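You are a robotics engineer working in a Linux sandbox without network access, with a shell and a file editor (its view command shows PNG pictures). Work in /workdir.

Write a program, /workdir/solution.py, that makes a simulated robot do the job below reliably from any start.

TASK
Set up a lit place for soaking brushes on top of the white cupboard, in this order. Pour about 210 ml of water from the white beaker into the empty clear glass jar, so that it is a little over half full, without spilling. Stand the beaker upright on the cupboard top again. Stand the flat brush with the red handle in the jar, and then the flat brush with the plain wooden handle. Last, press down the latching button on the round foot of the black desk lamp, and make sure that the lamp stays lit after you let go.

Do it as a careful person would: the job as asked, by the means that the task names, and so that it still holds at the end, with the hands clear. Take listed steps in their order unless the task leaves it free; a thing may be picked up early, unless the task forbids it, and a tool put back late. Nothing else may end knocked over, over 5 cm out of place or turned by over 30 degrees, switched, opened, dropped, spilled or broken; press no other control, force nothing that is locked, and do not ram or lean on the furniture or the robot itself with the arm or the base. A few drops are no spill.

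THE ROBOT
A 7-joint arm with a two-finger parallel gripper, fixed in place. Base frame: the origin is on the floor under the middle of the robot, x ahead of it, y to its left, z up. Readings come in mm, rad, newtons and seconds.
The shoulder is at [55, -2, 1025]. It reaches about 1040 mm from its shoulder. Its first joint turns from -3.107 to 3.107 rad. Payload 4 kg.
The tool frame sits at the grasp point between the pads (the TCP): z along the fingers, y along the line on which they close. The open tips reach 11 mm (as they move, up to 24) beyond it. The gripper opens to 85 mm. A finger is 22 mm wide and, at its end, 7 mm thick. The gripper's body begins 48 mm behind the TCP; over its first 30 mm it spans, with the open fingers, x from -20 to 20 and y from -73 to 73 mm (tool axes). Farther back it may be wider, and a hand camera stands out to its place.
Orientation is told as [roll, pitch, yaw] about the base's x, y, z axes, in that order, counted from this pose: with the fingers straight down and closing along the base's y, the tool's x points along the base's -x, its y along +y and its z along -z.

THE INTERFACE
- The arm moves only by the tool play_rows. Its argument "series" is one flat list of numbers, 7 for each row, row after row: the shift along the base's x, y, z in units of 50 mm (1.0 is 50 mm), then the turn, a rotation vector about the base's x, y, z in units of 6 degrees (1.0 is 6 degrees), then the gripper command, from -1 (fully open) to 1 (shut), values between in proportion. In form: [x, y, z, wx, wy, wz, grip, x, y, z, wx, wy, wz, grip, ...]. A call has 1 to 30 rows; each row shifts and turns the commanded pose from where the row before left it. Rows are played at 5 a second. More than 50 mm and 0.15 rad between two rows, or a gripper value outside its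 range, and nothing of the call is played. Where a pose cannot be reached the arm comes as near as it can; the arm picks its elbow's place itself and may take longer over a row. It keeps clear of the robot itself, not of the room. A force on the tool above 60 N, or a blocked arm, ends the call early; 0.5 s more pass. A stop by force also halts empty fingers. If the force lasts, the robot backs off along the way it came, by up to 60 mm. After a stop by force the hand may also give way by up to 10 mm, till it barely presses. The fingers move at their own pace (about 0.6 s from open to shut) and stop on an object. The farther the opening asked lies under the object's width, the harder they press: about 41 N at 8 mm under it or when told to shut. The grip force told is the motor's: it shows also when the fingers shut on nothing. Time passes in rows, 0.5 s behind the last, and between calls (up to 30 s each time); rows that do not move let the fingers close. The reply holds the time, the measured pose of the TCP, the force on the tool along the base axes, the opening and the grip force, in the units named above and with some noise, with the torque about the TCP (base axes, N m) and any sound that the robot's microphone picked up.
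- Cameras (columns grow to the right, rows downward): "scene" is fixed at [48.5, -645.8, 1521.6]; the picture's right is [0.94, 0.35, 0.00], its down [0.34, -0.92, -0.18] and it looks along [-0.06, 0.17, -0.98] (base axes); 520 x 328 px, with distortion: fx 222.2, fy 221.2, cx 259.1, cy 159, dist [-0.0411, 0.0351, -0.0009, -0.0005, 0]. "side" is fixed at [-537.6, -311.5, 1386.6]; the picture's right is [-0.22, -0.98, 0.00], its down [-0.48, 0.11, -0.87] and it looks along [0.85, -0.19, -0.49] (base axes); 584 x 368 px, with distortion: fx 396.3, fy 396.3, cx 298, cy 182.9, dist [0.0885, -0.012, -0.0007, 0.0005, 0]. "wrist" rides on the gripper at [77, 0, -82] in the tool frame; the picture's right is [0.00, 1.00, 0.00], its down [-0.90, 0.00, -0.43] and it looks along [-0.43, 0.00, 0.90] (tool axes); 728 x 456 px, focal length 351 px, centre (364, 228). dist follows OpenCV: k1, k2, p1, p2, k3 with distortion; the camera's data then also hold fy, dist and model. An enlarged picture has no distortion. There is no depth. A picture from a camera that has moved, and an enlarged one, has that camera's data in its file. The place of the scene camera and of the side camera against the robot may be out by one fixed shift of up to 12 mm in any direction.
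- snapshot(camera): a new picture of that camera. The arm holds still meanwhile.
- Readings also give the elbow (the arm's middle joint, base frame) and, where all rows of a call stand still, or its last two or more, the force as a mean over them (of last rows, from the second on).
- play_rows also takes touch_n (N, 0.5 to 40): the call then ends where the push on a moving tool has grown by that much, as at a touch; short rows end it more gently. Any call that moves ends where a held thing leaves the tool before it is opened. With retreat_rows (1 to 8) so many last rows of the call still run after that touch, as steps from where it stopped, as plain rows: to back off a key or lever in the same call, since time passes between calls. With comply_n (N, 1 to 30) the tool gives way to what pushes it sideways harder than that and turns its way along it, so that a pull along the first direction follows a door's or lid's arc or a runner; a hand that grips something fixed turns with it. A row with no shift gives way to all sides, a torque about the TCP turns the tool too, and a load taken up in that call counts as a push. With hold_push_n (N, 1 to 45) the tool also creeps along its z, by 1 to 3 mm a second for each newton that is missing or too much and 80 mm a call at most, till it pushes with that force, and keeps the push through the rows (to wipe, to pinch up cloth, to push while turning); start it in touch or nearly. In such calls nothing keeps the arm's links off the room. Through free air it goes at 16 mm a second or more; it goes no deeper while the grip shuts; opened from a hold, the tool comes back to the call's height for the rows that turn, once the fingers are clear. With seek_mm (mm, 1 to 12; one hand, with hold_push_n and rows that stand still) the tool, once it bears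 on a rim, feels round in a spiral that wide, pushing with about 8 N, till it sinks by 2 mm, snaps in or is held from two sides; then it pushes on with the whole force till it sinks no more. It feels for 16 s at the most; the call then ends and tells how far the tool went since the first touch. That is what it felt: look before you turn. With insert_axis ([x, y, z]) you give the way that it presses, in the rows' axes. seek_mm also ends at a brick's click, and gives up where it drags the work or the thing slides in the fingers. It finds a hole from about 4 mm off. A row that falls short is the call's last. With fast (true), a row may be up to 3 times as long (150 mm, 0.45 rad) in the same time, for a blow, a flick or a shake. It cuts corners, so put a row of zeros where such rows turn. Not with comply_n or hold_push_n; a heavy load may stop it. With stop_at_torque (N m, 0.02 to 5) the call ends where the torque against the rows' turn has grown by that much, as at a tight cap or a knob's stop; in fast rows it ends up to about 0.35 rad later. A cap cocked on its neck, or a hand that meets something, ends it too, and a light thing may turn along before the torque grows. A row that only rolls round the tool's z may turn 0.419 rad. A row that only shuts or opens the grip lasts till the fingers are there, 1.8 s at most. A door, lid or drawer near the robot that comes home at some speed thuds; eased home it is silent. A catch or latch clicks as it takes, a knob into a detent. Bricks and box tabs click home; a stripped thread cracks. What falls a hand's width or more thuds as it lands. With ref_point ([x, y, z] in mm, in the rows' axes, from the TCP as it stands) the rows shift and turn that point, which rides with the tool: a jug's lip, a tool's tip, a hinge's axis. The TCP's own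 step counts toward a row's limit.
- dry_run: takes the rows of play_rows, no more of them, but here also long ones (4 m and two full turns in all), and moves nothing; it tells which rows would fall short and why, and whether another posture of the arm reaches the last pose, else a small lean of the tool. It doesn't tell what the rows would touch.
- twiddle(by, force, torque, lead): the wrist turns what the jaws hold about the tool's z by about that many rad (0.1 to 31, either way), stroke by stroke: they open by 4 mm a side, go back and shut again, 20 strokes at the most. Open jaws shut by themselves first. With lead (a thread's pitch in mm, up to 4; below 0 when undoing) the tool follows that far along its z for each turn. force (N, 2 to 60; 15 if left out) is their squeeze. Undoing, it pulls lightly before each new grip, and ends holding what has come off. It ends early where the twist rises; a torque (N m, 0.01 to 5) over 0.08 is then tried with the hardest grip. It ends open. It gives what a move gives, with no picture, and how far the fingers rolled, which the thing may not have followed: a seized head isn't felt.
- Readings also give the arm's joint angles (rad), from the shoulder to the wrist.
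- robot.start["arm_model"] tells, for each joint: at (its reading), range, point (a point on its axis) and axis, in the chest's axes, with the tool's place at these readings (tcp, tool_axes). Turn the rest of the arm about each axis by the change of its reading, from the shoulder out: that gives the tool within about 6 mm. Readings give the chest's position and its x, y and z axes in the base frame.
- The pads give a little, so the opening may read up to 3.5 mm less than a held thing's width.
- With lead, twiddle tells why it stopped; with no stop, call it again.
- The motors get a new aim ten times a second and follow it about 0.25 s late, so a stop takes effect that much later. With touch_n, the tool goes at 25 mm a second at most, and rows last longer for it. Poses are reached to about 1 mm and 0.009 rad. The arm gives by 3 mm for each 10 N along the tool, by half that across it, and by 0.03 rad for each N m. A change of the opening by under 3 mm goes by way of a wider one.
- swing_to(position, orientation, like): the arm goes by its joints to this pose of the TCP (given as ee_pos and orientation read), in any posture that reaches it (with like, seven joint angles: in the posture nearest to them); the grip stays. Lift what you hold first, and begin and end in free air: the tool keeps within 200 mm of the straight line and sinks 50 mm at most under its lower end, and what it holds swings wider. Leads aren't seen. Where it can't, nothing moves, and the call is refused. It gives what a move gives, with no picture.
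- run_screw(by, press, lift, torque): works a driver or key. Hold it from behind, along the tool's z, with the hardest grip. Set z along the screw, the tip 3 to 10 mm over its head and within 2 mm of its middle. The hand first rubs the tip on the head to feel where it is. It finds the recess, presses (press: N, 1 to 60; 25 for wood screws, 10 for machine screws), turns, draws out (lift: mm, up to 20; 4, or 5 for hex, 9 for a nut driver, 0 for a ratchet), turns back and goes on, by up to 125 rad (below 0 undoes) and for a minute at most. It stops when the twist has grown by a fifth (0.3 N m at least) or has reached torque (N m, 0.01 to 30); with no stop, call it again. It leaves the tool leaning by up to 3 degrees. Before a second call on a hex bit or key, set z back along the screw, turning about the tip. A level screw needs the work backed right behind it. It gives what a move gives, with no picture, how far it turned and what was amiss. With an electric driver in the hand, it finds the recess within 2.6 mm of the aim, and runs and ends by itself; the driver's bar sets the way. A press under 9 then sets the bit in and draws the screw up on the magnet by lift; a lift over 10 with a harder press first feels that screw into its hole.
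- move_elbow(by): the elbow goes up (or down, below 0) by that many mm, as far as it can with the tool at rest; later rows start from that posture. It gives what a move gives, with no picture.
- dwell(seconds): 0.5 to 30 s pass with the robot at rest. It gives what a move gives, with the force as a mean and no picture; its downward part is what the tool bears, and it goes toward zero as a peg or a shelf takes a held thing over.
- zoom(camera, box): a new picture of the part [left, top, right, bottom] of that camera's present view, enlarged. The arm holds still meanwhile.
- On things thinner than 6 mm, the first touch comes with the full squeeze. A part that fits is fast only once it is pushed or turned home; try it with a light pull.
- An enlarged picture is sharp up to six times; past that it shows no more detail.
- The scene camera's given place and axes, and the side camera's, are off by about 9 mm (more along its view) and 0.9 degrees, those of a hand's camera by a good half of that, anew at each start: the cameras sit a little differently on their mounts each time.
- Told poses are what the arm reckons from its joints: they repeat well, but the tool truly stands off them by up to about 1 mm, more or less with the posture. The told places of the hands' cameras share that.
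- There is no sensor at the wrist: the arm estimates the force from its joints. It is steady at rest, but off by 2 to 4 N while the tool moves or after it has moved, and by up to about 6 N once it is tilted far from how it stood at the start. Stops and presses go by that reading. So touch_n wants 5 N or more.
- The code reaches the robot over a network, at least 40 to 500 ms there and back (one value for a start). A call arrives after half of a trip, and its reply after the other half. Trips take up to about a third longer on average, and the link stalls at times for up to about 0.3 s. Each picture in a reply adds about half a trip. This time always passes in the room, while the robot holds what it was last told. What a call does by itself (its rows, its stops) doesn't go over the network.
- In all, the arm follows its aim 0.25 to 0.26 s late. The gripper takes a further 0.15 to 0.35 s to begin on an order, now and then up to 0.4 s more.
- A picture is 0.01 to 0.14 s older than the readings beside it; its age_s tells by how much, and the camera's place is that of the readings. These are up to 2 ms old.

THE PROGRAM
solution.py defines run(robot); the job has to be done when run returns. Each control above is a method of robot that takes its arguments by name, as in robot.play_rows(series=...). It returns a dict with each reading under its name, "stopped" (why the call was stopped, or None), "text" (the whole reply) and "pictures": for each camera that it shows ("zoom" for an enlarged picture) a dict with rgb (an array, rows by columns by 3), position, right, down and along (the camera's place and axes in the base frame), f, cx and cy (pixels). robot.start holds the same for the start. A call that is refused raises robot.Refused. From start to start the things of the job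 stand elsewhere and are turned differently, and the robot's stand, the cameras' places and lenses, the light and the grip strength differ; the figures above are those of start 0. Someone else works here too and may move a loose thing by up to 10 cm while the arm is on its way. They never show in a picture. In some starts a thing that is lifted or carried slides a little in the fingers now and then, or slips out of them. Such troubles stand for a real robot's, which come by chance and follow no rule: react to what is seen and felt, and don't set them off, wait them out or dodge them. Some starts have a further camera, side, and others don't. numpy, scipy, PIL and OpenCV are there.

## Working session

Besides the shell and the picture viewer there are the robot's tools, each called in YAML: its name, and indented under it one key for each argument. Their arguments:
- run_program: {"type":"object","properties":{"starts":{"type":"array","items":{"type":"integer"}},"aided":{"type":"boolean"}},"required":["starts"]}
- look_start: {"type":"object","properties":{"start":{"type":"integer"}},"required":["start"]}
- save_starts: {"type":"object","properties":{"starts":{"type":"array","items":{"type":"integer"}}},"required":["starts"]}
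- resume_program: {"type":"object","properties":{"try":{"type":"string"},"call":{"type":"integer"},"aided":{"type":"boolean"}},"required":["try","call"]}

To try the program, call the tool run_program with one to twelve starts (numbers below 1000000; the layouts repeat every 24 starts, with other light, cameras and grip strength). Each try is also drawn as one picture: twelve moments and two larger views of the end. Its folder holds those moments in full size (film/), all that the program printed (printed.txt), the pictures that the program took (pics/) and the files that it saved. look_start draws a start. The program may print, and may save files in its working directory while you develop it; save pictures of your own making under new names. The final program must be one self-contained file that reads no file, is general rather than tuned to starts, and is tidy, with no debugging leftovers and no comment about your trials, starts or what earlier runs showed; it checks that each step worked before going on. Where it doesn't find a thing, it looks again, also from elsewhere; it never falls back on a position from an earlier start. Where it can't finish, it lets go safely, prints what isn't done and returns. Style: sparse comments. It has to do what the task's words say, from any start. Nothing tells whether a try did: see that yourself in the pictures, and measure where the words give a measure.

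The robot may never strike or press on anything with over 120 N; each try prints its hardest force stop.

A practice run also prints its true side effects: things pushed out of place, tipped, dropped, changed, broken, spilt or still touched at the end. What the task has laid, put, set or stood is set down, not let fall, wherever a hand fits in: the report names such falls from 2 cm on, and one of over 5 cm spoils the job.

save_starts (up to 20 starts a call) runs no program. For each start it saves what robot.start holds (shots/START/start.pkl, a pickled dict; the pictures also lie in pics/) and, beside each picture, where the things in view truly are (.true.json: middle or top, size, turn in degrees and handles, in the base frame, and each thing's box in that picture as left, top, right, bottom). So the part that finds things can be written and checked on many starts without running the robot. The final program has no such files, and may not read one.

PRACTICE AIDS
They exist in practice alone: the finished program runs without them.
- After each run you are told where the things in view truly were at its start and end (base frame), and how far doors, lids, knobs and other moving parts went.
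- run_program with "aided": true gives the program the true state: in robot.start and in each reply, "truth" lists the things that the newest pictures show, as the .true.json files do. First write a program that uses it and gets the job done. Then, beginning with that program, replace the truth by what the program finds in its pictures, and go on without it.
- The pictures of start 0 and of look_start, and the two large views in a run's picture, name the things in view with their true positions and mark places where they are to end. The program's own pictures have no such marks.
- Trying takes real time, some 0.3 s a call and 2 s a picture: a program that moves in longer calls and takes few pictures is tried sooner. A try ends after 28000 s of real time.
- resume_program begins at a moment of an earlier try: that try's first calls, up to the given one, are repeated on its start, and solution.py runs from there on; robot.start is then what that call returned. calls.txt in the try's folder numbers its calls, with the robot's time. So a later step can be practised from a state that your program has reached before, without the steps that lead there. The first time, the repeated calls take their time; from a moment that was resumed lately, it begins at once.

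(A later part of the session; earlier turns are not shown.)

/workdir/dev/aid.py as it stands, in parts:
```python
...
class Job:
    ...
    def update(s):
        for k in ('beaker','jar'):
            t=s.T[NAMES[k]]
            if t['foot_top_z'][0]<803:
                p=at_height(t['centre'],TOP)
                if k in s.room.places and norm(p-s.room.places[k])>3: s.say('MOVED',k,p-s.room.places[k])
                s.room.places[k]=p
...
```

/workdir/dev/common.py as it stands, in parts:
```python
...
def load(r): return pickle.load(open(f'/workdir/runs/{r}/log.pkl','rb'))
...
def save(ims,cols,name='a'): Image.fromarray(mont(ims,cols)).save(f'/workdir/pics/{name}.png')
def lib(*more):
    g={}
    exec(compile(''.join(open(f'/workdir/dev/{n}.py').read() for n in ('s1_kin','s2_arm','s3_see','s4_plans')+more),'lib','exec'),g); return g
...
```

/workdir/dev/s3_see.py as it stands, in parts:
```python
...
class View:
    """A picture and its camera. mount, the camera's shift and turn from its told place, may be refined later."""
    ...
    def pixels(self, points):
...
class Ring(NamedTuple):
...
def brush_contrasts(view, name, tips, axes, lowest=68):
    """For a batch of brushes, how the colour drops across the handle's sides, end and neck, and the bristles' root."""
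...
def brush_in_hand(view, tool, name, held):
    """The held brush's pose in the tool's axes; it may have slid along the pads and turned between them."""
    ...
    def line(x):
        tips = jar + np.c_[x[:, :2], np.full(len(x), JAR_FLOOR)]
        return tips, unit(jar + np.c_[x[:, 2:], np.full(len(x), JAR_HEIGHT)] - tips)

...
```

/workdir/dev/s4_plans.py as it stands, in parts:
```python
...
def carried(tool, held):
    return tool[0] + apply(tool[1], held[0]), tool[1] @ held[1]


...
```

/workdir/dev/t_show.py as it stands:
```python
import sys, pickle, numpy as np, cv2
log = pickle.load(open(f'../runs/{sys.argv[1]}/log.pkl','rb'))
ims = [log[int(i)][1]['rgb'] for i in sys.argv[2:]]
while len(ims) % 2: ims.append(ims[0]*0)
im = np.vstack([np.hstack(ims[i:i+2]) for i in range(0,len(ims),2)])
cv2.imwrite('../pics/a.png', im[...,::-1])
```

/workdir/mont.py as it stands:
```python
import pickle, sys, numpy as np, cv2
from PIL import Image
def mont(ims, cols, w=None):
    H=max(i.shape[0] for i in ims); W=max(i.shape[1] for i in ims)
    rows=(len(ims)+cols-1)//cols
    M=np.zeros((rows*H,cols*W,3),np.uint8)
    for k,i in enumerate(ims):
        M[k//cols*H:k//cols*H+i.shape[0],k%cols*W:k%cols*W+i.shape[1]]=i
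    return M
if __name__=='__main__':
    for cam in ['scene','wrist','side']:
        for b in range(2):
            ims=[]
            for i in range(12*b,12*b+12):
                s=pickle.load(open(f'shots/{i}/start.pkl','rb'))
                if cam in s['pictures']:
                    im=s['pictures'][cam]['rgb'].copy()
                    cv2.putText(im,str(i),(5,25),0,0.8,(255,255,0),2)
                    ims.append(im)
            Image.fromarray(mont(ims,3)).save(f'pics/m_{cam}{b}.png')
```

run_program:
  starts: [161,162,163,164,165,166,167,168,169,170,171,172]

```text
start 161: the program ran to its end; ended at 321 s after 151 calls; force stops 0; side effects: none; picture: runs/033_start161/film.png
truly, at the start (base frame, mm): white beaker middle [407.0, -493.0, 860.0], turned 171.0 degrees; water jar middle [594.0, -476.0, 847.0], turned 11.0 degrees; supply cupboard top top [600.0, -246.0, 800.0], turned -135.0 degrees; red flat brush middle [682.0, -211.0, 805.0], turned -28.0 degrees; water jar top [594.0, -476.0, 805.0], turned 11.0 degrees; wooden paste brush middle [612.0, -294.0, 805.0], turned 141.0 degrees; desk lamp switch middle [786.0, -144.0, 822.0], slid to -0.0 (shut 0.0, open 2.0)
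truly, at the end (base frame, mm): white beaker middle [405.0, -493.0, 860.0], turned 170.0 degrees; water jar middle [594.0, -477.0, 847.0], turned 11.0 degrees; supply cupboard top top [600.0, -246.0, 800.0], turned -135.0 degrees; red flat brush middle [458.0, -441.0, 805.0], turned -19.0 degrees; water jar top [594.0, -477.0, 805.0], turned 11.0 degrees; wooden paste brush middle [612.0, -294.0, 805.0], turned 141.0 degrees; desk lamp switch middle [786.0, -144.0, 822.0], slid to -0.0 (shut 0.0, open 2.0); paint rag middle [467.0, -289.0, 801.0], its own corners [[321.0, -290.0, 801.0], [457.0, -429.0, 801.0], [598.0, -291.0, 801.0], [464.0, -153.0, 802.0]], 100% lying open; desk lamp middle [768.0, -60.0, 1028.0], turned -135.0 degrees
truly, parts that move: desk lamp switch slides from 0 (shut) to 2 (open) mm: -0 at the start, -0 to -0 on the way, -0 at the end; right supply cupboard door turns from 0 (shut) to 108 (open) degrees: 0 at the start, 0 to 0 on the way, 0 at the end; left supply cupboard door turns from 0 (shut) to 108 (open) degrees: 0 at the start, 0 to 0 on the way, 0 at the end
The jar holds about 204 ml.
Trying again: the red brush has been moved.
Trying again: the red brush has met something in the jar.
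Trying again: the red brush does not stand in the jar.
Trying again: the red brush cannot be gripped where it lies.
Trying again: the red brush cannot be gripped where it lies.
Trying again: the red brush cannot be gripped where it lies.
Trying again: the red brush cannot be gripped where it lies.
Stopped: the red brush cannot be gripped where it lies. Not done: standing the red brush in the jar; standing the wooden brush in the jar; switching the lamp on; checking that the brushes still stand.

start 162: the program ran to its end; ended at 253 s after 134 calls; force stops 0; side effects: none; picture: runs/033_start162/film.png
truly, at the start (base frame, mm): white beaker middle [361.0, -517.0, 860.0], turned 139.0 degrees; water jar middle [444.0, -435.0, 847.0], turned 161.0 degrees; supply cupboard top top [529.0, -175.0, 800.0], turned -135.0 degrees; red flat brush middle [479.0, -51.0, 805.0], turned 115.0 degrees; water jar top [444.0, -435.0, 805.0], turned 161.0 degrees; wooden paste brush middle [600.0, -237.0, 805.0], turned 4.0 degrees; desk lamp switch middle [715.0, -74.0, 822.0], slid to -0.0 (shut 0.0, open 2.0); paint rag middle [396.0, -218.0, 801.0], its own corners [[250.0, -220.0, 801.0], [387.0, -358.0, 801.0], [528.0, -221.0, 801.0], [392.0, -83.0, 802.0]], 100% lying open
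truly, at the end (base frame, mm): white beaker middle [362.0, -517.0, 860.0], turned 134.0 degrees; water jar middle [444.0, -435.0, 847.0], turned 161.0 degrees; supply cupboard top top [529.0, -175.0, 800.0], turned -135.0 degrees; red flat brush middle [424.0, -447.0, 886.0], turned 30.0 degrees; water jar top [444.0, -435.0, 805.0], turned 161.0 degrees; wooden paste brush middle [451.0, -465.0, 904.0], turned 103.0 degrees; desk lamp switch middle [715.0, -74.0, 822.0], slid to -0.0 (shut 0.0, open 2.0); paint rag middle [396.0, -218.0, 801.0], its own corners [[250.0, -220.0, 801.0], [387.0, -358.0, 801.0], [528.0, -221.0, 802.0], [392.0, -83.0, 802.0]], 100% lying open
truly, parts that move: desk lamp switch slides from 0 (shut) to 2 (open) mm: -0 at the start, -0 to 1.6 on the way, -0 at the end; left supply cupboard door turns from 0 (shut) to 108 (open) degrees: 0 at the start, 0 to 0 on the way, 0 at the end; right supply cupboard door turns from 0 (shut) to 108 (open) degrees: 0 at the start, 0 to 0 on the way, 0 at the end
The jar holds about 202 ml.
Both brushes stand in the water and the lamp is lit.

start 163: the program ran to its end; ended at 360 s after 182 calls; force stops 0; side effects: none; picture: runs/033_start163/film.png
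truly, at the start (base frame, mm): white beaker middle [-1.0, -381.0, 860.0], turned 141.0 degrees; water jar middle [88.0, -641.0, 847.0], turned -95.0 degrees; supply cupboard top top [350.0, -498.0, 800.0], turned 180.0 degrees; red flat brush middle [427.0, -535.0, 805.0], turned 98.0 degrees; water jar top [88.0, -641.0, 805.0], turned -95.0 degrees; wooden paste brush middle [323.0, -582.0, 805.0], turned -107.0 degrees; desk lamp switch middle [553.0, -558.0, 822.0], slid to -0.0 (shut 0.0, open 2.0); paint rag middle [225.0, -434.0, 801.0], its own corners [[121.0, -332.0, 801.0], [120.0, -527.0, 801.0], [316.0, -529.0, 802.0], [318.0, -335.0, 802.0]], 100% lying open
truly, at the end (base frame, mm): white beaker middle [2.0, -381.0, 860.0], turned 134.0 degrees; water jar middle [88.0, -641.0, 847.0], turned -95.0 degrees; supply cupboard top top [350.0, -498.0, 800.0], turned 180.0 degrees; red flat brush middle [65.0, -633.0, 886.0], turned -14.0 degrees; water jar top [88.0, -641.0, 805.0], turned -95.0 degrees; wooden paste brush middle [71.0, -668.0, 903.0], turned 54.0 degrees; desk lamp switch middle [553.0, -558.0, 822.0], slid to -0.0 (shut 0.0, open 2.0); paint rag middle [225.0, -434.0, 801.0], its own corners [[121.0, -332.0, 801.0], [120.0, -527.0, 801.0], [316.0, -529.0, 802.0], [318.0, -335.0, 802.0]], 100% lying open
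truly, parts that move: desk lamp switch slides from 0 (shut) to 2 (open) mm: -0 at the start, -0 to 1.5 on the way, -0 at the end; right supply cupboard door turns from 0 (shut) to 108 (open) degrees: 0 at the start, 0 to 0 on the way, 0 at the end; left supply cupboard door turns from 0 (shut) to 108 (open) degrees: 0 at the start, 0 to 0 on the way, 0 at the end
The jar holds about 206 ml.
Trying again: the arm was stopped on its way.
The wooden brush has slipped out of the fingers.
Trying again: the arm was stopped on its way.
The wooden brush has slipped out of the fingers.
Both brushes stand in the water and the lamp is lit.

start 164: the program ran to its end; ended at 385 s after 165 calls; force stops 0; side effects: none; picture: runs/033_start164/film.png
truly, at the start (base frame, mm): white beaker middle [171.0, -317.0, 860.0], turned 155.0 degrees; water jar middle [439.0, -396.0, 847.0], turned -65.0 degrees; supply cupboard top top [458.0, -175.0, 800.0], turned -135.0 degrees; red flat brush middle [460.0, -83.0, 805.0], turned -61.0 degrees; water jar top [439.0, -396.0, 805.0], turned -65.0 degrees; wooden paste brush middle [583.0, -230.0, 805.0], turned 88.0 degrees; desk lamp switch middle [644.0, -74.0, 822.0], slid to -0.0 (shut 0.0, open 2.0); paint rag middle [325.0, -218.0, 801.0], its own corners [[179.0, -220.0, 801.0], [316.0, -358.0, 801.0], [457.0, -221.0, 802.0], [321.0, -83.0, 802.0]], 100% lying open; desk lamp middle [626.0, 10.0, 1028.0], turned -135.0 degrees
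truly, at the end (base frame, mm): white beaker middle [172.0, -316.0, 860.0], turned 151.0 degrees; water jar middle [439.0, -396.0, 847.0], turned -65.0 degrees; supply cupboard top top [458.0, -175.0, 800.0], turned -135.0 degrees; red flat brush middle [457.0, -381.0, 886.0], turned -139.0 degrees; water jar top [439.0, -396.0, 805.0], turned -65.0 degrees; wooden paste brush middle [470.0, -403.0, 903.0], turned 172.0 degrees; desk lamp switch middle [644.0, -74.0, 822.0], slid to -0.0 (shut 0.0, open 2.0); paint rag middle [325.0, -218.0, 801.0], its own corners [[179.0, -220.0, 801.0], [316.0, -358.0, 801.0], [457.0, -221.0, 802.0], [321.0, -83.0, 802.0]], 100% lying open
truly, parts that move: desk lamp switch slides from 0 (shut) to 2 (open) mm: -0 at the start, -0 to 1.6 on the way, -0 at the end; right supply cupboard door turns from 0 (shut) to 108 (open) degrees: 0 at the start, 0 to 0 on the way, 0 at the end; left supply cupboard door turns from 0 (shut) to 108 (open) degrees: 0 at the start, 0 to 0 on the way, 0 at the end
The jar holds about 210 ml.
Both brushes stand in the water and the lamp is lit.

start 165: the program ran to its end; ended at 265 s after 137 calls; force stops 0; side effects: none; picture: runs/033_start165/film.png
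truly, at the start (base frame, mm): white beaker middle [173.0, -249.0, 860.0], turned 119.0 degrees; water jar middle [402.0, -370.0, 847.0], turned -37.0 degrees; supply cupboard top top [529.0, -104.0, 800.0], turned -135.0 degrees; red flat brush middle [578.0, -16.0, 805.0], turned -31.0 degrees; water jar top [402.0, -370.0, 805.0], turned -37.0 degrees; wooden paste brush middle [515.0, -260.0, 805.0], turned -6.0 degrees; desk lamp switch middle [715.0, -3.0, 822.0], slid to -0.0 (shut 0.0, open 2.0)
truly, at the end (base frame, mm): white beaker middle [175.0, -248.0, 860.0], turned 114.0 degrees; water jar middle [402.0, -370.0, 847.0], turned -37.0 degrees; supply cupboard top top [529.0, -104.0, 800.0], turned -135.0 degrees; red flat brush middle [425.0, -363.0, 886.0], turned -166.0 degrees; water jar top [402.0, -370.0, 805.0], turned -37.0 degrees; wooden paste brush middle [401.0, -402.0, 904.0], turned 85.0 degrees; desk lamp switch middle [715.0, -3.0, 822.0], slid to -0.0 (shut 0.0, open 2.0); paint rag middle [396.0, -148.0, 801.0], its own corners [[250.0, -149.0, 801.0], [387.0, -288.0, 801.0], [528.0, -150.0, 802.0], [391.0, -12.0, 802.0]], 100% lying open
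truly, parts that move: desk lamp switch slides from 0 (shut) to 2 (open) mm: -0 at the start, -0 to 1.7 on the way, -0 at the end; right supply cupboard door turns from 0 (shut) to 108 (open) degrees: 0 at the start, 0 to 0 on the way, 0 at the end; left supply cupboard door turns from 0 (shut) to 108 (open) degrees: 0 at the start, 0 to 0 on the way, 0 at the end
The jar holds about 212 ml.
Both brushes stand in the water and the lamp is lit.

start 166: the program ran to its end; ended at 271 s after 142 calls; force stops 0; side effects: none; picture: runs/033_start166/film.png
truly, at the start (base frame, mm): white beaker middle [227.0, -370.0, 860.0], turned 140.0 degrees; water jar middle [410.0, -378.0, 847.0], turned 64.0 degrees; supply cupboard top top [494.0, -140.0, 800.0], turned -135.0 degrees; red flat brush middle [473.0, -31.0, 805.0], turned 177.0 degrees; water jar top [410.0, -378.0, 805.0], turned 64.0 degrees; wooden paste brush middle [576.0, -223.0, 805.0], turned -115.0 degrees; desk lamp switch middle [680.0, -38.0, 822.0], slid to -0.0 (shut 0.0, open 2.0); desk lamp middle [662.0, 46.0, 1028.0], turned -135.0 degrees; paint rag middle [360.0, -183.0, 801.0], its own corners [[214.0, -184.0, 801.0], [351.0, -323.0, 801.0], [492.0, -186.0, 802.0], [356.0, -47.0, 802.0]], 100% lying open
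truly, at the end (base frame, mm): white beaker middle [227.0, -372.0, 860.0], turned 138.0 degrees; water jar middle [410.0, -378.0, 847.0], turned 64.0 degrees; supply cupboard top top [494.0, -140.0, 800.0], turned -135.0 degrees; red flat brush middle [433.0, -378.0, 886.0], turned -180.0 degrees; water jar top [410.0, -378.0, 805.0], turned 64.0 degrees; wooden paste brush middle [409.0, -346.0, 905.0], turned -85.0 degrees; desk lamp switch middle [680.0, -38.0, 822.0], slid to -0.0 (shut 0.0, open 2.0); paint rag middle [360.0, -183.0, 801.0], its own corners [[214.0, -184.0, 801.0], [351.0, -323.0, 801.0], [492.0, -186.0, 802.0], [356.0, -47.0, 802.0]], 100% lying open
truly, parts that move: desk lamp switch slides from 0 (shut) to 2 (open) mm: -0 at the start, -0 to 1.6 on the way, -0 at the end; left supply cupboard door turns from 0 (shut) to 108 (open) degrees: 0 at the start, 0 to 0 on the way, 0 at the end; right supply cupboard door turns from 0 (shut) to 108 (open) degrees: 0 at the start, 0 to 0 on the way, 0 at the end
The jar holds about 209 ml.
Both brushes stand in the water and the lamp is lit.

start 167: the program ran to its end; ended at 286 s after 145 calls; force stops 0; side effects: none; picture: runs/033_start167/film.png
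truly, at the start (base frame, mm): white beaker middle [274.0, -483.0, 860.0], turned 172.0 degrees; water jar middle [435.0, -549.0, 847.0], turned 38.0 degrees; supply cupboard top top [529.0, -246.0, 800.0], turned -135.0 degrees; red flat brush middle [545.0, -129.0, 805.0], turned 149.0 degrees; water jar top [435.0, -549.0, 805.0], turned 38.0 degrees; wooden paste brush middle [542.0, -301.0, 806.0], turned -33.0 degrees; desk lamp switch middle [715.0, -145.0, 822.0], slid to -0.0 (shut 0.0, open 2.0); paint rag middle [396.0, -289.0, 801.0], its own corners [[249.0, -291.0, 801.0], [387.0, -429.0, 801.0], [527.0, -292.0, 801.0], [391.0, -153.0, 802.0]], 100% lying open
truly, at the end (base frame, mm): white beaker middle [274.0, -483.0, 860.0], turned 175.0 degrees; water jar middle [435.0, -549.0, 847.0], turned 37.0 degrees; supply cupboard top top [529.0, -246.0, 800.0], turned -135.0 degrees; red flat brush middle [416.0, -564.0, 886.0], turned 35.0 degrees; water jar top [435.0, -549.0, 805.0], turned 37.0 degrees; wooden paste brush middle [427.0, -519.0, 904.0], turned -79.0 degrees; desk lamp switch middle [715.0, -145.0, 822.0], slid to -0.0 (shut 0.0, open 2.0); paint rag middle [397.0, -288.0, 801.0], its own corners [[251.0, -291.0, 801.0], [389.0, -428.0, 801.0], [528.0, -290.0, 802.0], [391.0, -152.0, 802.0]], 100% lying open
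truly, parts that move: desk lamp switch slides from 0 (shut) to 2 (open) mm: -0 at the start, -0 to 1.6 on the way, -0 at the end; right supply cupboard door turns from 0 (shut) to 108 (open) degrees: 0 at the start, 0 to 0 on the way, 0 at the end; left supply cupboard door turns from 0 (shut) to 108 (open) degrees: 0 at the start, 0 to 0 on the way, 0 at the end
The jar holds about 212 ml.
Trying again: the red brush has been moved.
Both brushes stand in the water and the lamp is lit.

start 168: the program ran to its end; ended at 298 s after 147 calls; force stops 0; side effects: none; picture: runs/033_start168/film.png
truly, at the start (base frame, mm): white beaker middle [29.0, -477.0, 860.0], turned -25.0 degrees; water jar middle [243.0, -741.0, 847.0], turned -20.0 degrees; supply cupboard top top [350.0, -598.0, 800.0], turned 180.0 degrees; red flat brush middle [429.0, -552.0, 805.0], turned 89.0 degrees; water jar top [243.0, -741.0, 805.0], turned -20.0 degrees; wooden paste brush middle [341.0, -625.0, 805.0], turned -81.0 degrees; desk lamp switch middle [553.0, -658.0, 822.0], slid to -0.0 (shut 0.0, open 2.0)
truly, at the end (base frame, mm): white beaker middle [28.0, -476.0, 860.0], turned -26.0 degrees; water jar middle [243.0, -741.0, 847.0], turned -20.0 degrees; supply cupboard top top [350.0, -598.0, 800.0], turned 180.0 degrees; red flat brush middle [256.0, -721.0, 886.0], turned -120.0 degrees; water jar top [243.0, -741.0, 805.0], turned -20.0 degrees; wooden paste brush middle [220.0, -718.0, 904.0], turned -37.0 degrees; desk lamp switch middle [553.0, -658.0, 822.0], slid to -0.0 (shut 0.0, open 2.0); paint rag middle [226.0, -535.0, 801.0], its own corners [[121.0, -432.0, 801.0], [120.0, -627.0, 801.0], [317.0, -630.0, 802.0],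 [319.0, -436.0, 802.0]], 100% lying open
truly, parts that move: desk lamp switch slides from 0 (shut) to 2 (open) mm: -0 at the start, -0 to 2 on the way, -0 at the end; right supply cupboard door turns from 0 (shut) to 108 (open) degrees: 0 at the start, 0 to 0 on the way, 0 at the end; left supply cupboard door turns from 0 (shut) to 108 (open) degrees: 0 at the start, 0 to 0 on the way, 0 at the end
The jar holds about 209 ml.
Both brushes stand in the water and the lamp is lit.

start 169: the program ran to its end; ended at 309 s after 139 calls; force stops 0; side effects: none; picture: runs/033_start169/film.png
truly, at the start (base frame, mm): white beaker middle [447.0, -575.0, 860.0], turned 49.0 degrees; water jar middle [555.0, -496.0, 847.0], turned -101.0 degrees; supply cupboard top top [600.0, -246.0, 800.0], turned -135.0 degrees; red flat brush middle [615.0, -72.0, 805.0], turned 137.0 degrees; water jar top [555.0, -496.0, 805.0], turned -101.0 degrees; wooden paste brush middle [629.0, -355.0, 805.0], turned -46.0 degrees; desk lamp switch middle [786.0, -144.0, 822.0], slid to -0.0 (shut 0.0, open 2.0); paint rag middle [466.0, -289.0, 801.0], its own corners [[320.0, -290.0, 801.0], [457.0, -429.0, 801.0], [598.0, -292.0, 801.0], [462.0, -153.0, 802.0]], 100% lying open
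truly, at the end (base frame, mm): white beaker middle [445.0, -573.0, 860.0], turned 50.0 degrees; water jar middle [555.0, -496.0, 847.0], turned -101.0 degrees; supply cupboard top top [600.0, -246.0, 800.0], turned -135.0 degrees; red flat brush middle [534.0, -507.0, 886.0], turned 32.0 degrees; water jar top [555.0, -496.0, 805.0], turned -101.0 degrees; wooden paste brush middle [562.0, -528.0, 903.0], turned 102.0 degrees; desk lamp switch middle [786.0, -144.0, 822.0], slid to -0.0 (shut 0.0, open 2.0); paint rag middle [467.0, -289.0, 801.0], its own corners [[321.0, -290.0, 801.0], [458.0, -429.0, 801.0], [599.0, -292.0, 802.0], [463.0, -153.0, 802.0]], 100% lying open
truly, parts that move: desk lamp switch slides from 0 (shut) to 2 (open) mm: -0 at the start, -0 to 2 on the way, -0 at the end; left supply cupboard door turns from 0 (shut) to 108 (open) degrees: 0 at the start, 0 to 0 on the way, 0 at the end; right supply cupboard door turns from 0 (shut) to 108 (open) degrees: 0 at the start, 0 to 0 on the way, 0 at the end
The jar holds about 210 ml.
Both brushes stand in the water and the lamp is lit.

start 170: the program ran to its end; ended at 330 s after 174 calls; force stops 0; side effects: none; picture: runs/033_start170/film.png
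truly, at the start (base frame, mm): white beaker middle [56.0, -640.0, 860.0], turned 12.0 degrees; water jar middle [95.0, -426.0, 847.0], turned 135.0 degrees; supply cupboard top top [400.0, -498.0, 800.0], turned -180.0 degrees; red flat brush middle [504.0, -543.0, 805.0], turned -98.0 degrees; water jar top [95.0, -426.0, 805.0], turned 135.0 degrees; wooden paste brush middle [273.0, -590.0, 805.0], turned 85.0 degrees; desk lamp switch middle [603.0, -558.0, 822.0], slid to -0.0 (shut 0.0, open 2.0); paint rag middle [275.0, -434.0, 801.0], its own corners [[171.0, -332.0, 801.0], [170.0, -527.0, 801.0], [367.0, -529.0, 802.0], [368.0, -335.0, 802.0]], 100% lying open
truly, at the end (base frame, mm): white beaker middle [52.0, -638.0, 860.0], turned 13.0 degrees; water jar middle [95.0, -426.0, 847.0], turned 135.0 degrees; supply cupboard top top [400.0, -498.0, 800.0], turned -180.0 degrees; red flat brush middle [112.0, -443.0, 886.0], turned 132.0 degrees; water jar top [95.0, -426.0, 805.0], turned 135.0 degrees; wooden paste brush middle [122.0, -410.0, 904.0], turned -147.0 degrees; desk lamp switch middle [603.0, -558.0, 822.0], slid to -0.0 (shut 0.0, open 2.0); paint rag middle [275.0, -434.0, 801.0], its own corners [[171.0, -332.0, 801.0], [170.0, -527.0, 801.0], [367.0, -529.0, 802.0], [368.0, -335.0, 802.0]], 100% lying open
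truly, parts that move: desk lamp switch slides from 0 (shut) to 2 (open) mm: -0 at the start, -0 to 2 on the way, -0 at the end; left supply cupboard door turns from 0 (shut) to 108 (open) degrees: 0 at the start, 0 to 0 on the way, 0 at the end; right supply cupboard door turns from 0 (shut) to 108 (open) degrees: 0 at the start, 0 to 0 on the way, 0 at the end
The jar holds about 208 ml.
Trying again: the red brush has been moved.
Trying again: the arm was stopped on its way.
The red brush has slipped out of the fingers.
Both brushes stand in the water and the lamp is lit.

start 171: the program ran to its end; ended at 347 s after 167 calls; force stops 0; side effects: none; picture: runs/033_start171/film.png
truly, at the start (base frame, mm): white beaker middle [383.0, -505.0, 860.0], turned 106.0 degrees; water jar middle [578.0, -457.0, 847.0], turned 2.0 degrees; supply cupboard top top [600.0, -246.0, 800.0], turned -135.0 degrees; red flat brush middle [573.0, -120.0, 805.0], turned -45.0 degrees; water jar top [578.0, -457.0, 805.0], turned 2.0 degrees; wooden paste brush middle [613.0, -291.0, 805.0], turned 126.0 degrees; desk lamp switch middle [786.0, -145.0, 822.0], slid to -0.0 (shut 0.0, open 2.0); paint rag middle [466.0, -289.0, 801.0], its own corners [[320.0, -291.0, 801.0], [457.0, -429.0, 801.0], [598.0, -292.0, 802.0], [462.0, -153.0, 802.0]], 100% lying open; desk lamp middle [768.0, -61.0, 1028.0], turned -135.0 degrees
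truly, at the end (base frame, mm): white beaker middle [385.0, -504.0, 860.0], turned 108.0 degrees; water jar middle [578.0, -458.0, 847.0], turned 2.0 degrees; supply cupboard top top [600.0, -246.0, 800.0], turned -135.0 degrees; red flat brush middle [572.0, -434.0, 886.0], turned -73.0 degrees; water jar top [578.0, -458.0, 805.0], turned 2.0 degrees; wooden paste brush middle [546.0, -457.0, 904.0], turned -4.0 degrees; desk lamp switch middle [786.0, -145.0, 822.0], slid to -0.0 (shut 0.0, open 2.0); paint rag middle [467.0, -290.0, 801.0], its own corners [[321.0, -288.0, 801.0], [455.0, -429.0, 801.0], [599.0, -296.0, 803.0], [466.0, -154.0, 802.0]], 100% lying open
truly, parts that move: desk lamp switch slides from 0 (shut) to 2 (open) mm: -0 at the start, -0 to 1.6 on the way, -0 at the end; right supply cupboard door turns from 0 (shut) to 108 (open) degrees: 0 at the start, 0 to 0 on the way, 0 at the end; left supply cupboard door turns from 0 (shut) to 108 (open) degrees: 0 at the start, 0 to 0 on the way, 0 at the end
The jar holds about 209 ml.
Trying again: the red brush has been moved.
Both brushes stand in the water and the lamp is lit.

start 172: the program did not end by itself; ended at 270 s after 140 calls; force stops 0; side effects: paste brush is still touched; picture: runs/033_start172/film.png
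truly, at the start (base frame, mm): white beaker middle [67.0, -451.0, 860.0], turned 47.0 degrees; water jar middle [145.0, -621.0, 847.0], turned 152.0 degrees; supply cupboard top top [400.0, -498.0, 800.0], turned 180.0 degrees; red flat brush middle [471.0, -467.0, 805.0], turned 109.0 degrees; water jar top [145.0, -621.0, 805.0], turned 152.0 degrees; wooden paste brush middle [366.0, -640.0, 805.0], turned 10.0 degrees; desk lamp switch middle [603.0, -558.0, 822.0], slid to -0.0 (shut 0.0, open 2.0); paint rag middle [275.0, -434.0, 801.0], its own corners [[171.0, -332.0, 801.0], [170.0, -527.0, 801.0], [366.0, -529.0, 802.0], [368.0, -335.0, 802.0]], 100% lying open
truly, at the end (base frame, mm): white beaker middle [63.0, -454.0, 860.0], turned 41.0 degrees; water jar middle [145.0, -621.0, 847.0], turned 152.0 degrees; supply cupboard top top [400.0, -498.0, 800.0], turned 180.0 degrees; red flat brush middle [123.0, -629.0, 886.0], turned 16.0 degrees; water jar top [145.0, -621.0, 805.0], turned 152.0 degrees; wooden paste brush middle [153.0, -647.0, 1031.0], turned 101.0 degrees; desk lamp switch middle [603.0, -558.0, 822.0], slid to -0.0 (shut 0.0, open 2.0); paint rag middle [275.0, -434.0, 801.0], its own corners [[171.0, -332.0, 801.0], [170.0, -527.0, 801.0], [366.0, -529.0, 802.0], [368.0, -335.0, 802.0]], 100% lying open
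truly, parts that move: desk lamp switch slides from 0 (shut) to 2 (open) mm: -0 at the start, -0 to -0 on the way, -0 at the end; right supply cupboard door turns from 0 (shut) to 108 (open) degrees: 0 at the start, 0 to 0 on the way, 0 at the end; left supply cupboard door turns from 0 (shut) to 108 (open) degrees: 0 at the start, 0 to 0 on the way, 0 at the end
The jar holds about 209 ml.
Trying again: the red brush has been moved.
```

```bash
cd /workdir/runs; ls 033_start172; cat 033_start172/printed.txt; tail -25 033_start172/out.txt | cut -c1-200; tail -5 033_start172/calls.txt | cut -c1-300
```

```text
calls.txt
film
film.png
out.txt
pics
printed.txt
solution.py
The jar holds about 209 ml.
Trying again: the red brush has been moved.
  225   > lay ([ 502.88 -596.21  805.  ],R)
  228    play_rows call 119 at [ 428.5 -593.3  866. ] F [0.0, -0.2, -1.3] op 0.0 stopped in row 1: the held thing left the tool; the commanded pose is now the measured one
  229    play_rows call 120 at [ 428.4 -593.3  865.7] F [-0.2, -0.1, -0.7] op 30.0 
  232   > find wood 300 8
  236    pic 32 call 123
  236    = search_brush V32 wood [ 402.8  -482 -> (([ 485.01 -603.29  805.  ],R),0.73,True) 
  236    spot wood True [ 385.72 -615.18  805.  ] 
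  236   = find  -> V32 
  236   = plan_brush ([ 485.01 -603.29  805 -> ((140,20,-8,1),[-1.33  0.78  0.    1.04 -0.36  1.16 -1.54],-36.38) 
  236   > pick wood (140,20,-8,1) [-1.33  0.78  0.    1.04 -0.36  1.16 -1.54]
  238    play_rows call 124 at [ 406.7 -560.4 1013.3] F [-0.4, -0.2, 0.2] op 30.0 
  242    pic 33 call 127
  245    play_rows call 128 at [ 337.4 -616.8  836.1] F [-0.1, 1.1, -1.2] op 30.0 
  248    play_rows call 129 at [ 337.2 -617.6  828.3] F [-0.1, 0.6, 1.4] op 30.0 stopped in row 10: the force on the tool changed by as much as was asked; the commanded pose now lies on the row's line
  249    play_rows call 130 at [ 337.3 -617.8  828.3] F [0.1, 0.2, 0.2] op 30.0 
  250    play_rows call 131 at [ 337.3 -617.8  828.4] F [-0.2, -0.3, 0.1] op 9.7 
  254  > insert wood
  254   > find jar 300 20
  262    pic 34 call 136
  262    = search_ring V34 band37 [ 145.27 -6 -> ([ 144.23 -620.04  895.  ],37.40,0.67) 
  262    spot jar True [ 144.37 -620.02  895.  ] 
  262   = find  -> V34 
  262   = brush_in_hand V34 ([ 149.1 -512.7 10 -> (([-131.23    0.62   74.04],R),0.78) 
  262   REFUSED swing_to it found no way there; nothing moved
  270   pic 35 call 140
135 261.8 s swing_to
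136 262.1 s snapshot
137 267.3 s play_rows
138 269.9 s swing_to
139 270.1 s snapshot
```

```bash
cd /workdir/runs; sed -n '/> stand_brush/,$p' 033_start161/out.txt | grep -v -E "search_ring|= find |> find " | cut -c1-190 | head -90
```

```text
  118 > stand_brush red
  118  > fetch red
  121    pic 19 call 56
  121    = search_brush V19 red [ 647.37 -175. -> (([ 770.24 -257.21  805.  ],R),0.85,True) 
  121    spot red True [ 681.97 -210.22  805.  ] 
  121   = search_brush V19 wood [ 571.22 -252 -> (([ 533.2  -231.08  805.  ],R),0.76,False) 
  121   spot wood False [ 611.65 -292.56  805.  ] 
  121   = plan_brush ([ 770.24 -257.21  805 -> ((150,20,0,1),[-0.59  0.54 -0.5   1.58  0.5   0.8   2.54],-16.32) 
  121   > pick red (150,20,0,1) [-0.59  0.54 -0.5   1.58  0.5   0.8   2.54]
  123    play_rows call 57 at [ 610.3 -233.9 1002.3] F [-0.6, -1.5, 0.0] op 30.4 
  132    pic 20 call 60
  132    ! pick Failed('the red brush has been moved')
  132   ! fetch Failed('the red brush has been moved')
  132  > recover 
  135   play_rows call 62 at [ 617.  -175.7  870.4] F [-1.0, -0.5, -1.1] op 30.4 
  136  > fetch red
  143    pic 21 call 65
  143    = search_brush V21 red [ 647.22 -175. -> (([ 804.29 -311.03  805.  ],R),0.85,True) 
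  143    spot red True [ 720.13 -257.02  805.  ] 
  145    pic 22 call 67
  145    = search_brush V22 red [ 642.72 -180. -> (([ 805.14 -310.48  805.  ],R),0.85,True) 
  145    spot red True [ 720.63 -257.01  805.  ] 
  145   = search_brush V22 wood [ 571.22 -252 -> (([ 533.9  -230.69  805.  ],R),0.82,True) 
  145   spot wood True [ 612.14 -292.98  805.  ] 
  145   = plan_brush ([ 805.14 -310.48  805 -> ((150,30,0,1),[-0.6   0.56 -0.5   1.65  0.79  0.61  2.23],-15.40) 
  145   > pick red (150,30,0,1) [-0.6   0.56 -0.5   1.65  0.79  0.61  2.23]
  146    play_rows call 68 at [ 634.9 -257.6  998.4] F [-0.4, -0.9, 0.4] op 30.4 
  154    pic 23 call 71
  157    play_rows call 72 at [ 668.5 -223.4  835.4] F [-0.3, 0.5, -0.9] op 30.4 
  160    play_rows call 73 at [ 667.7 -222.9  825.2] F [-0.9, -1.3, 0.9] op 30.4 stopped in row 10: the force on the tool changed by as much as was asked; the commanded pose now lies on the 
  160    play_rows call 74 at [ 667.8 -223.1  827.6] F [0.7, 0.3, -0.5] op 30.4 
  162    play_rows call 75 at [ 667.8 -223.1  827.5] F [0.4, 0.6, -1.5] op 9.7 
  166  > insert red
  166    REFUSED swing_to it found no way there; nothing moved
  172    REFUSED swing_to it found no way there; nothing moved
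  184    pic 24 call 84
  184    spot jar True [ 595.07 -474.83  895.  ] 
  184   = brush_in_hand V24 ([ 594.8 -351.7 10 -> (([-82.8    0.75 138.83],R),0.53) 
  190   pic 25 call 87
  190   = brush_in_hand V25 ([ 571.  -383.3 10 -> (([-82.19   0.94 140.  ],R),0.56) 
  192   play_rows call 88 at [ 570.9 -382.4 1063.5] F [0.5, 0.2, -0.4] op 9.7 
  197   play_rows call 89 at [ 575.5 -400.8  957.1] F [0.8, -0.1, 1.3] op 9.7 stopped in row 16: the force on the tool changed by as much as was asked; the commanded pose now lies on the row
  197   ! insert Failed('the red brush has met something in the jar')
  197  > recover 
  202  > insert red
  205    REFUSED swing_to it found no way there; nothing moved
  208    pic 26 call 95
  208    spot jar True [ 593.86 -475.44  895.  ] 
  208   = brush_in_hand V26 ([ 458.9 -396.3 10 -> (([-82.62   0.34 141.13],R),0.54) 
  213   pic 27 call 98
  213   = brush_in_hand V27 ([ 516.  -476.  10 -> (([-85.48   0.31 137.88],R),0.62) 
  215   play_rows call 99 at [ 516.7 -475.4 1074.2] F [0.2, -1.6, 0.0] op 9.7 
  220   play_rows call 100 at [ 521.8 -475.4  960.7] F [-0.1, -1.7, 5.1] op 9.7 
  222   play_rows call 101 at [ 522.3 -475.5  960.7] F [0.3, -2.0, -0.3] op 9.7 stopped in row 5: the force on the tool changed by as much as was asked; the commanded pose now lies on the ro
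  223   play_rows call 102 at [ 522.1 -475.2  962.5] F [0.8, -1.7, -1.5] op 9.7 
  224   play_rows call 103 at [ 521.8 -475.4  962.1] F [0.0, -0.7, -0.2] op 30.0 
  226   pic 28 call 105
  226  = insert  -> V28 1.9s
  226  > standing red (V28)
  231   pic 29 call 107
  231   spot jar True [ 594.18 -476.19  895.  ] 
  231   = search_standing (V28,V29) red [ 594.18 -> (([ 562.18 -489.05  805.  ],[ 560.98 -485.93 1004.97]),0.00) 
  238   pic 30 call 110
  238   spot jar True [ 594.58 -474.78  895.  ] 
  238   = search_standing (V29,V30) red [ 594.58 -> (([ 562.58 -487.65  805.  ],[ 561.38 -484.53 1004.97]),0.00) 
  245   pic 31 call 112
  245   spot jar True [ 594.69 -475.87  895.  ] 
  245   = search_standing (V30,V31) red [ 594.69 -> (([ 592.97 -477.59  805.  ],[ 608.92 -544.79  992.7 ]),0.00) 
  245  > recover 
  248   play_rows call 114 at [ 528.9 -423.8 1125. ] F [-1.1, -1.3, -0.7] op 30.0 
  248  > standing red ()
  252   pic 32 call 116
  252   spot jar True [ 594.71 -476.11  895.  ] 
  252   = search_standing (V32) red [ 594.71 -47 -> (([ 592.99 -485.83  805.  ],[ 626.7  -521.07  998.96]),0.00) 
  259   pic 33 call 119
  259   spot jar True [ 594.36 -474.6   895.  ] 
  259   = search_standing (V32,V33) red [ 594.36 -> (([ 592.64 -484.32  805.  ],[ 617.5  -533.98  997.14]),0.00) 
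  267   pic 34 call 121
  267   spot jar True [ 595.11 -475.78  895.  ] 
  267   = search_standing (V33,V34) red [ 595.11 -> (([ 609.39 -507.1   805.  ],[ 526.7  -425.31  967.7 ]),0.00) 
  267  > fetch red
  272    pic 35 call 123
  272    = search_brush V35 red [ 642.97 -180. -> (None,0.00,False) 
  272    spot red False [ 720.63 -257.01  805.  ] 
  278    pic 36 call 125
  278    = search_brush V36 red [ 642.97 -180. -> (None,0.00,False) 
  278    spot red False [ 720.63 -257.01  805.  ] 
  278    > sweep (red) -50 60
  281     pic 37 call 127
  281     spot foot False [ 836.62 -133.23  812.  ] 
```

```bash
cd /workdir/dev; python3 t_show.py 033_start161 23 24 25 26 27 28; free -m; ulimit -a | grep -i -E "mem|cpu"; cat /sys/fs/cgroup/memory.max /sys/fs/cgroup/memory.peak /sys/fs/cgroup/memory.events 2>/dev/null; dmesg 2>/dev/null | tail -5
```

```text
               total        used        free      shared  buff/cache   available
Mem:            3984         425        3458          13         326        3559
Swap:              0           0           0
max locked memory           (kbytes, -l) 8192
max memory size             (kbytes, -m) unlimited
cpu time                   (seconds, -t) unlimited
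virtual memory              (kbytes, -v) unlimited
```

View /workdir/pics/a.png

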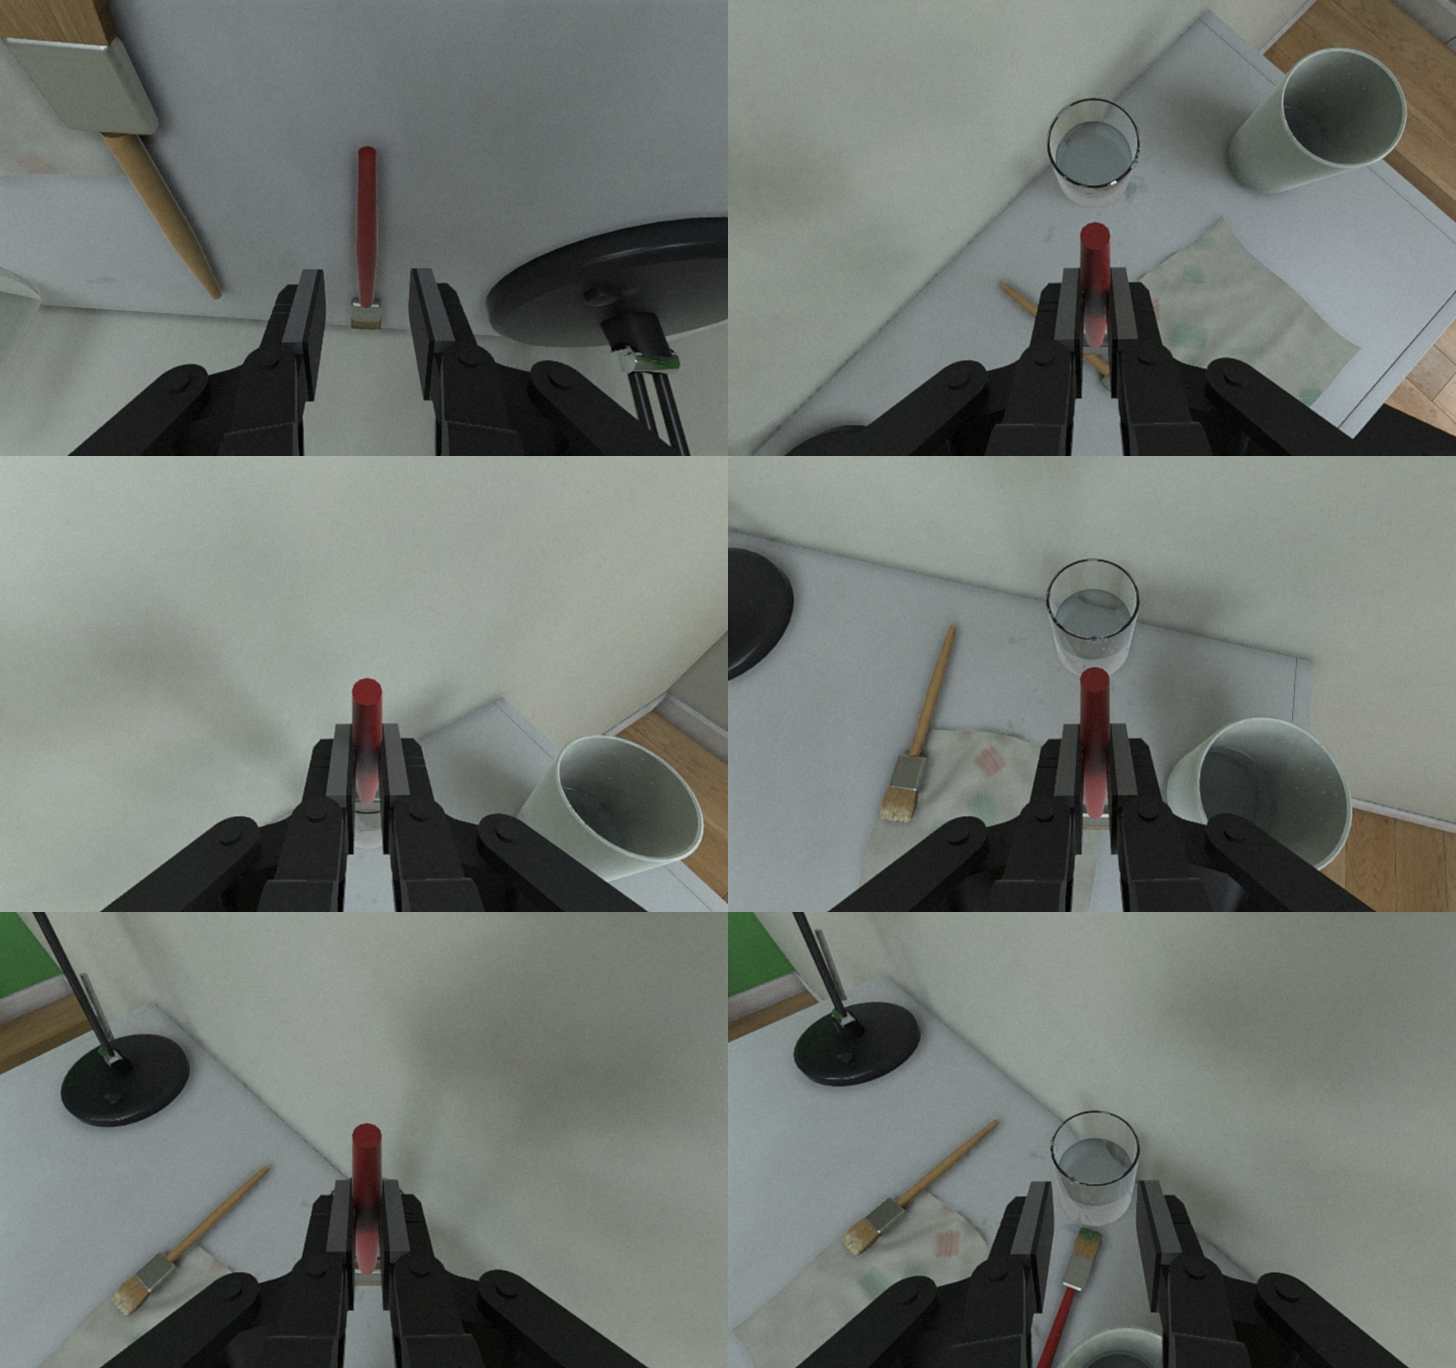

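```bash
cd /workdir/dev; cat > t_bh.py <<'E'
from common import *
globals().update(lib()); ims=[]
for a in sys.argv[1:]:
    r,i,name=a.split(':'); tag,p,T,tool,op,held,mount=load(r)[int(i)]
    v=View(p,mount); h,m=brush_in_hand(v,tool,name,held)
    k=5; im=cv2.resize(p['rgb'][170:430,300:430],None,fx=k,fy=k,interpolation=cv2.INTER_CUBIC); im=np.clip(im*1.5,0,255).astype(np.uint8)
    col=cv2.resize((np.nan_to_num(v.colours[name][170:430,300:430])*255).astype(np.uint8),None,fx=k,fy=k)
    for hh,c,dx in((held,(0,255,0),-60),(h,(0,0,255),60)):
        tip,R=carried(tool,hh); parts=brush_contrasts(v,name,tip[None],R[None,:,2])
        print(a,hh[0],[round(float(np.nan_to_num(q).mean()),2) for q in parts],round(m,2))
        for z in(0,29,60,125,200):
            u=(v.pixels(tip+R[:,2]*z)-[300,170])*k; cv2.line(im,(int(u[0]),int(u[1])),(int(u[0]+dx*2),int(u[1])),c,1); cv2.putText(im,str(z),(int(u[0]+dx*3),int(u[1])),0,.6,c,1)
    ims+= [im[:,100:-100],np.dstack([col]*3)[:,100:-100]]
save(ims,4)
E
python3 t_bh.py 033_start161:24:red 033_start161:27:red; grep -h "plan_brush" ../runs/0{26,32,33}_*/out.txt | grep -o -E "\(\([0-9]+,[0-9]+," | cut -d, -f2 | sort | uniq -c
```

```text
033_start161:24:red [-129.54    0.38  100.47] [0.43, 0.0, 0.0, -0.36] 0.53
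033_start161:24:red [-82.8    0.75 138.83] [0.7, 1.0, 0.49, 0.0] 0.53
033_start161:27:red [-82.62   0.34 141.13] [0.74, 1.0, 0.27, 0.0] 0.62
033_start161:27:red [-85.48   0.31 137.88] [0.73, 1.0, 0.45, 0.0] 0.62
     18 12
     74 20
     12 30
```

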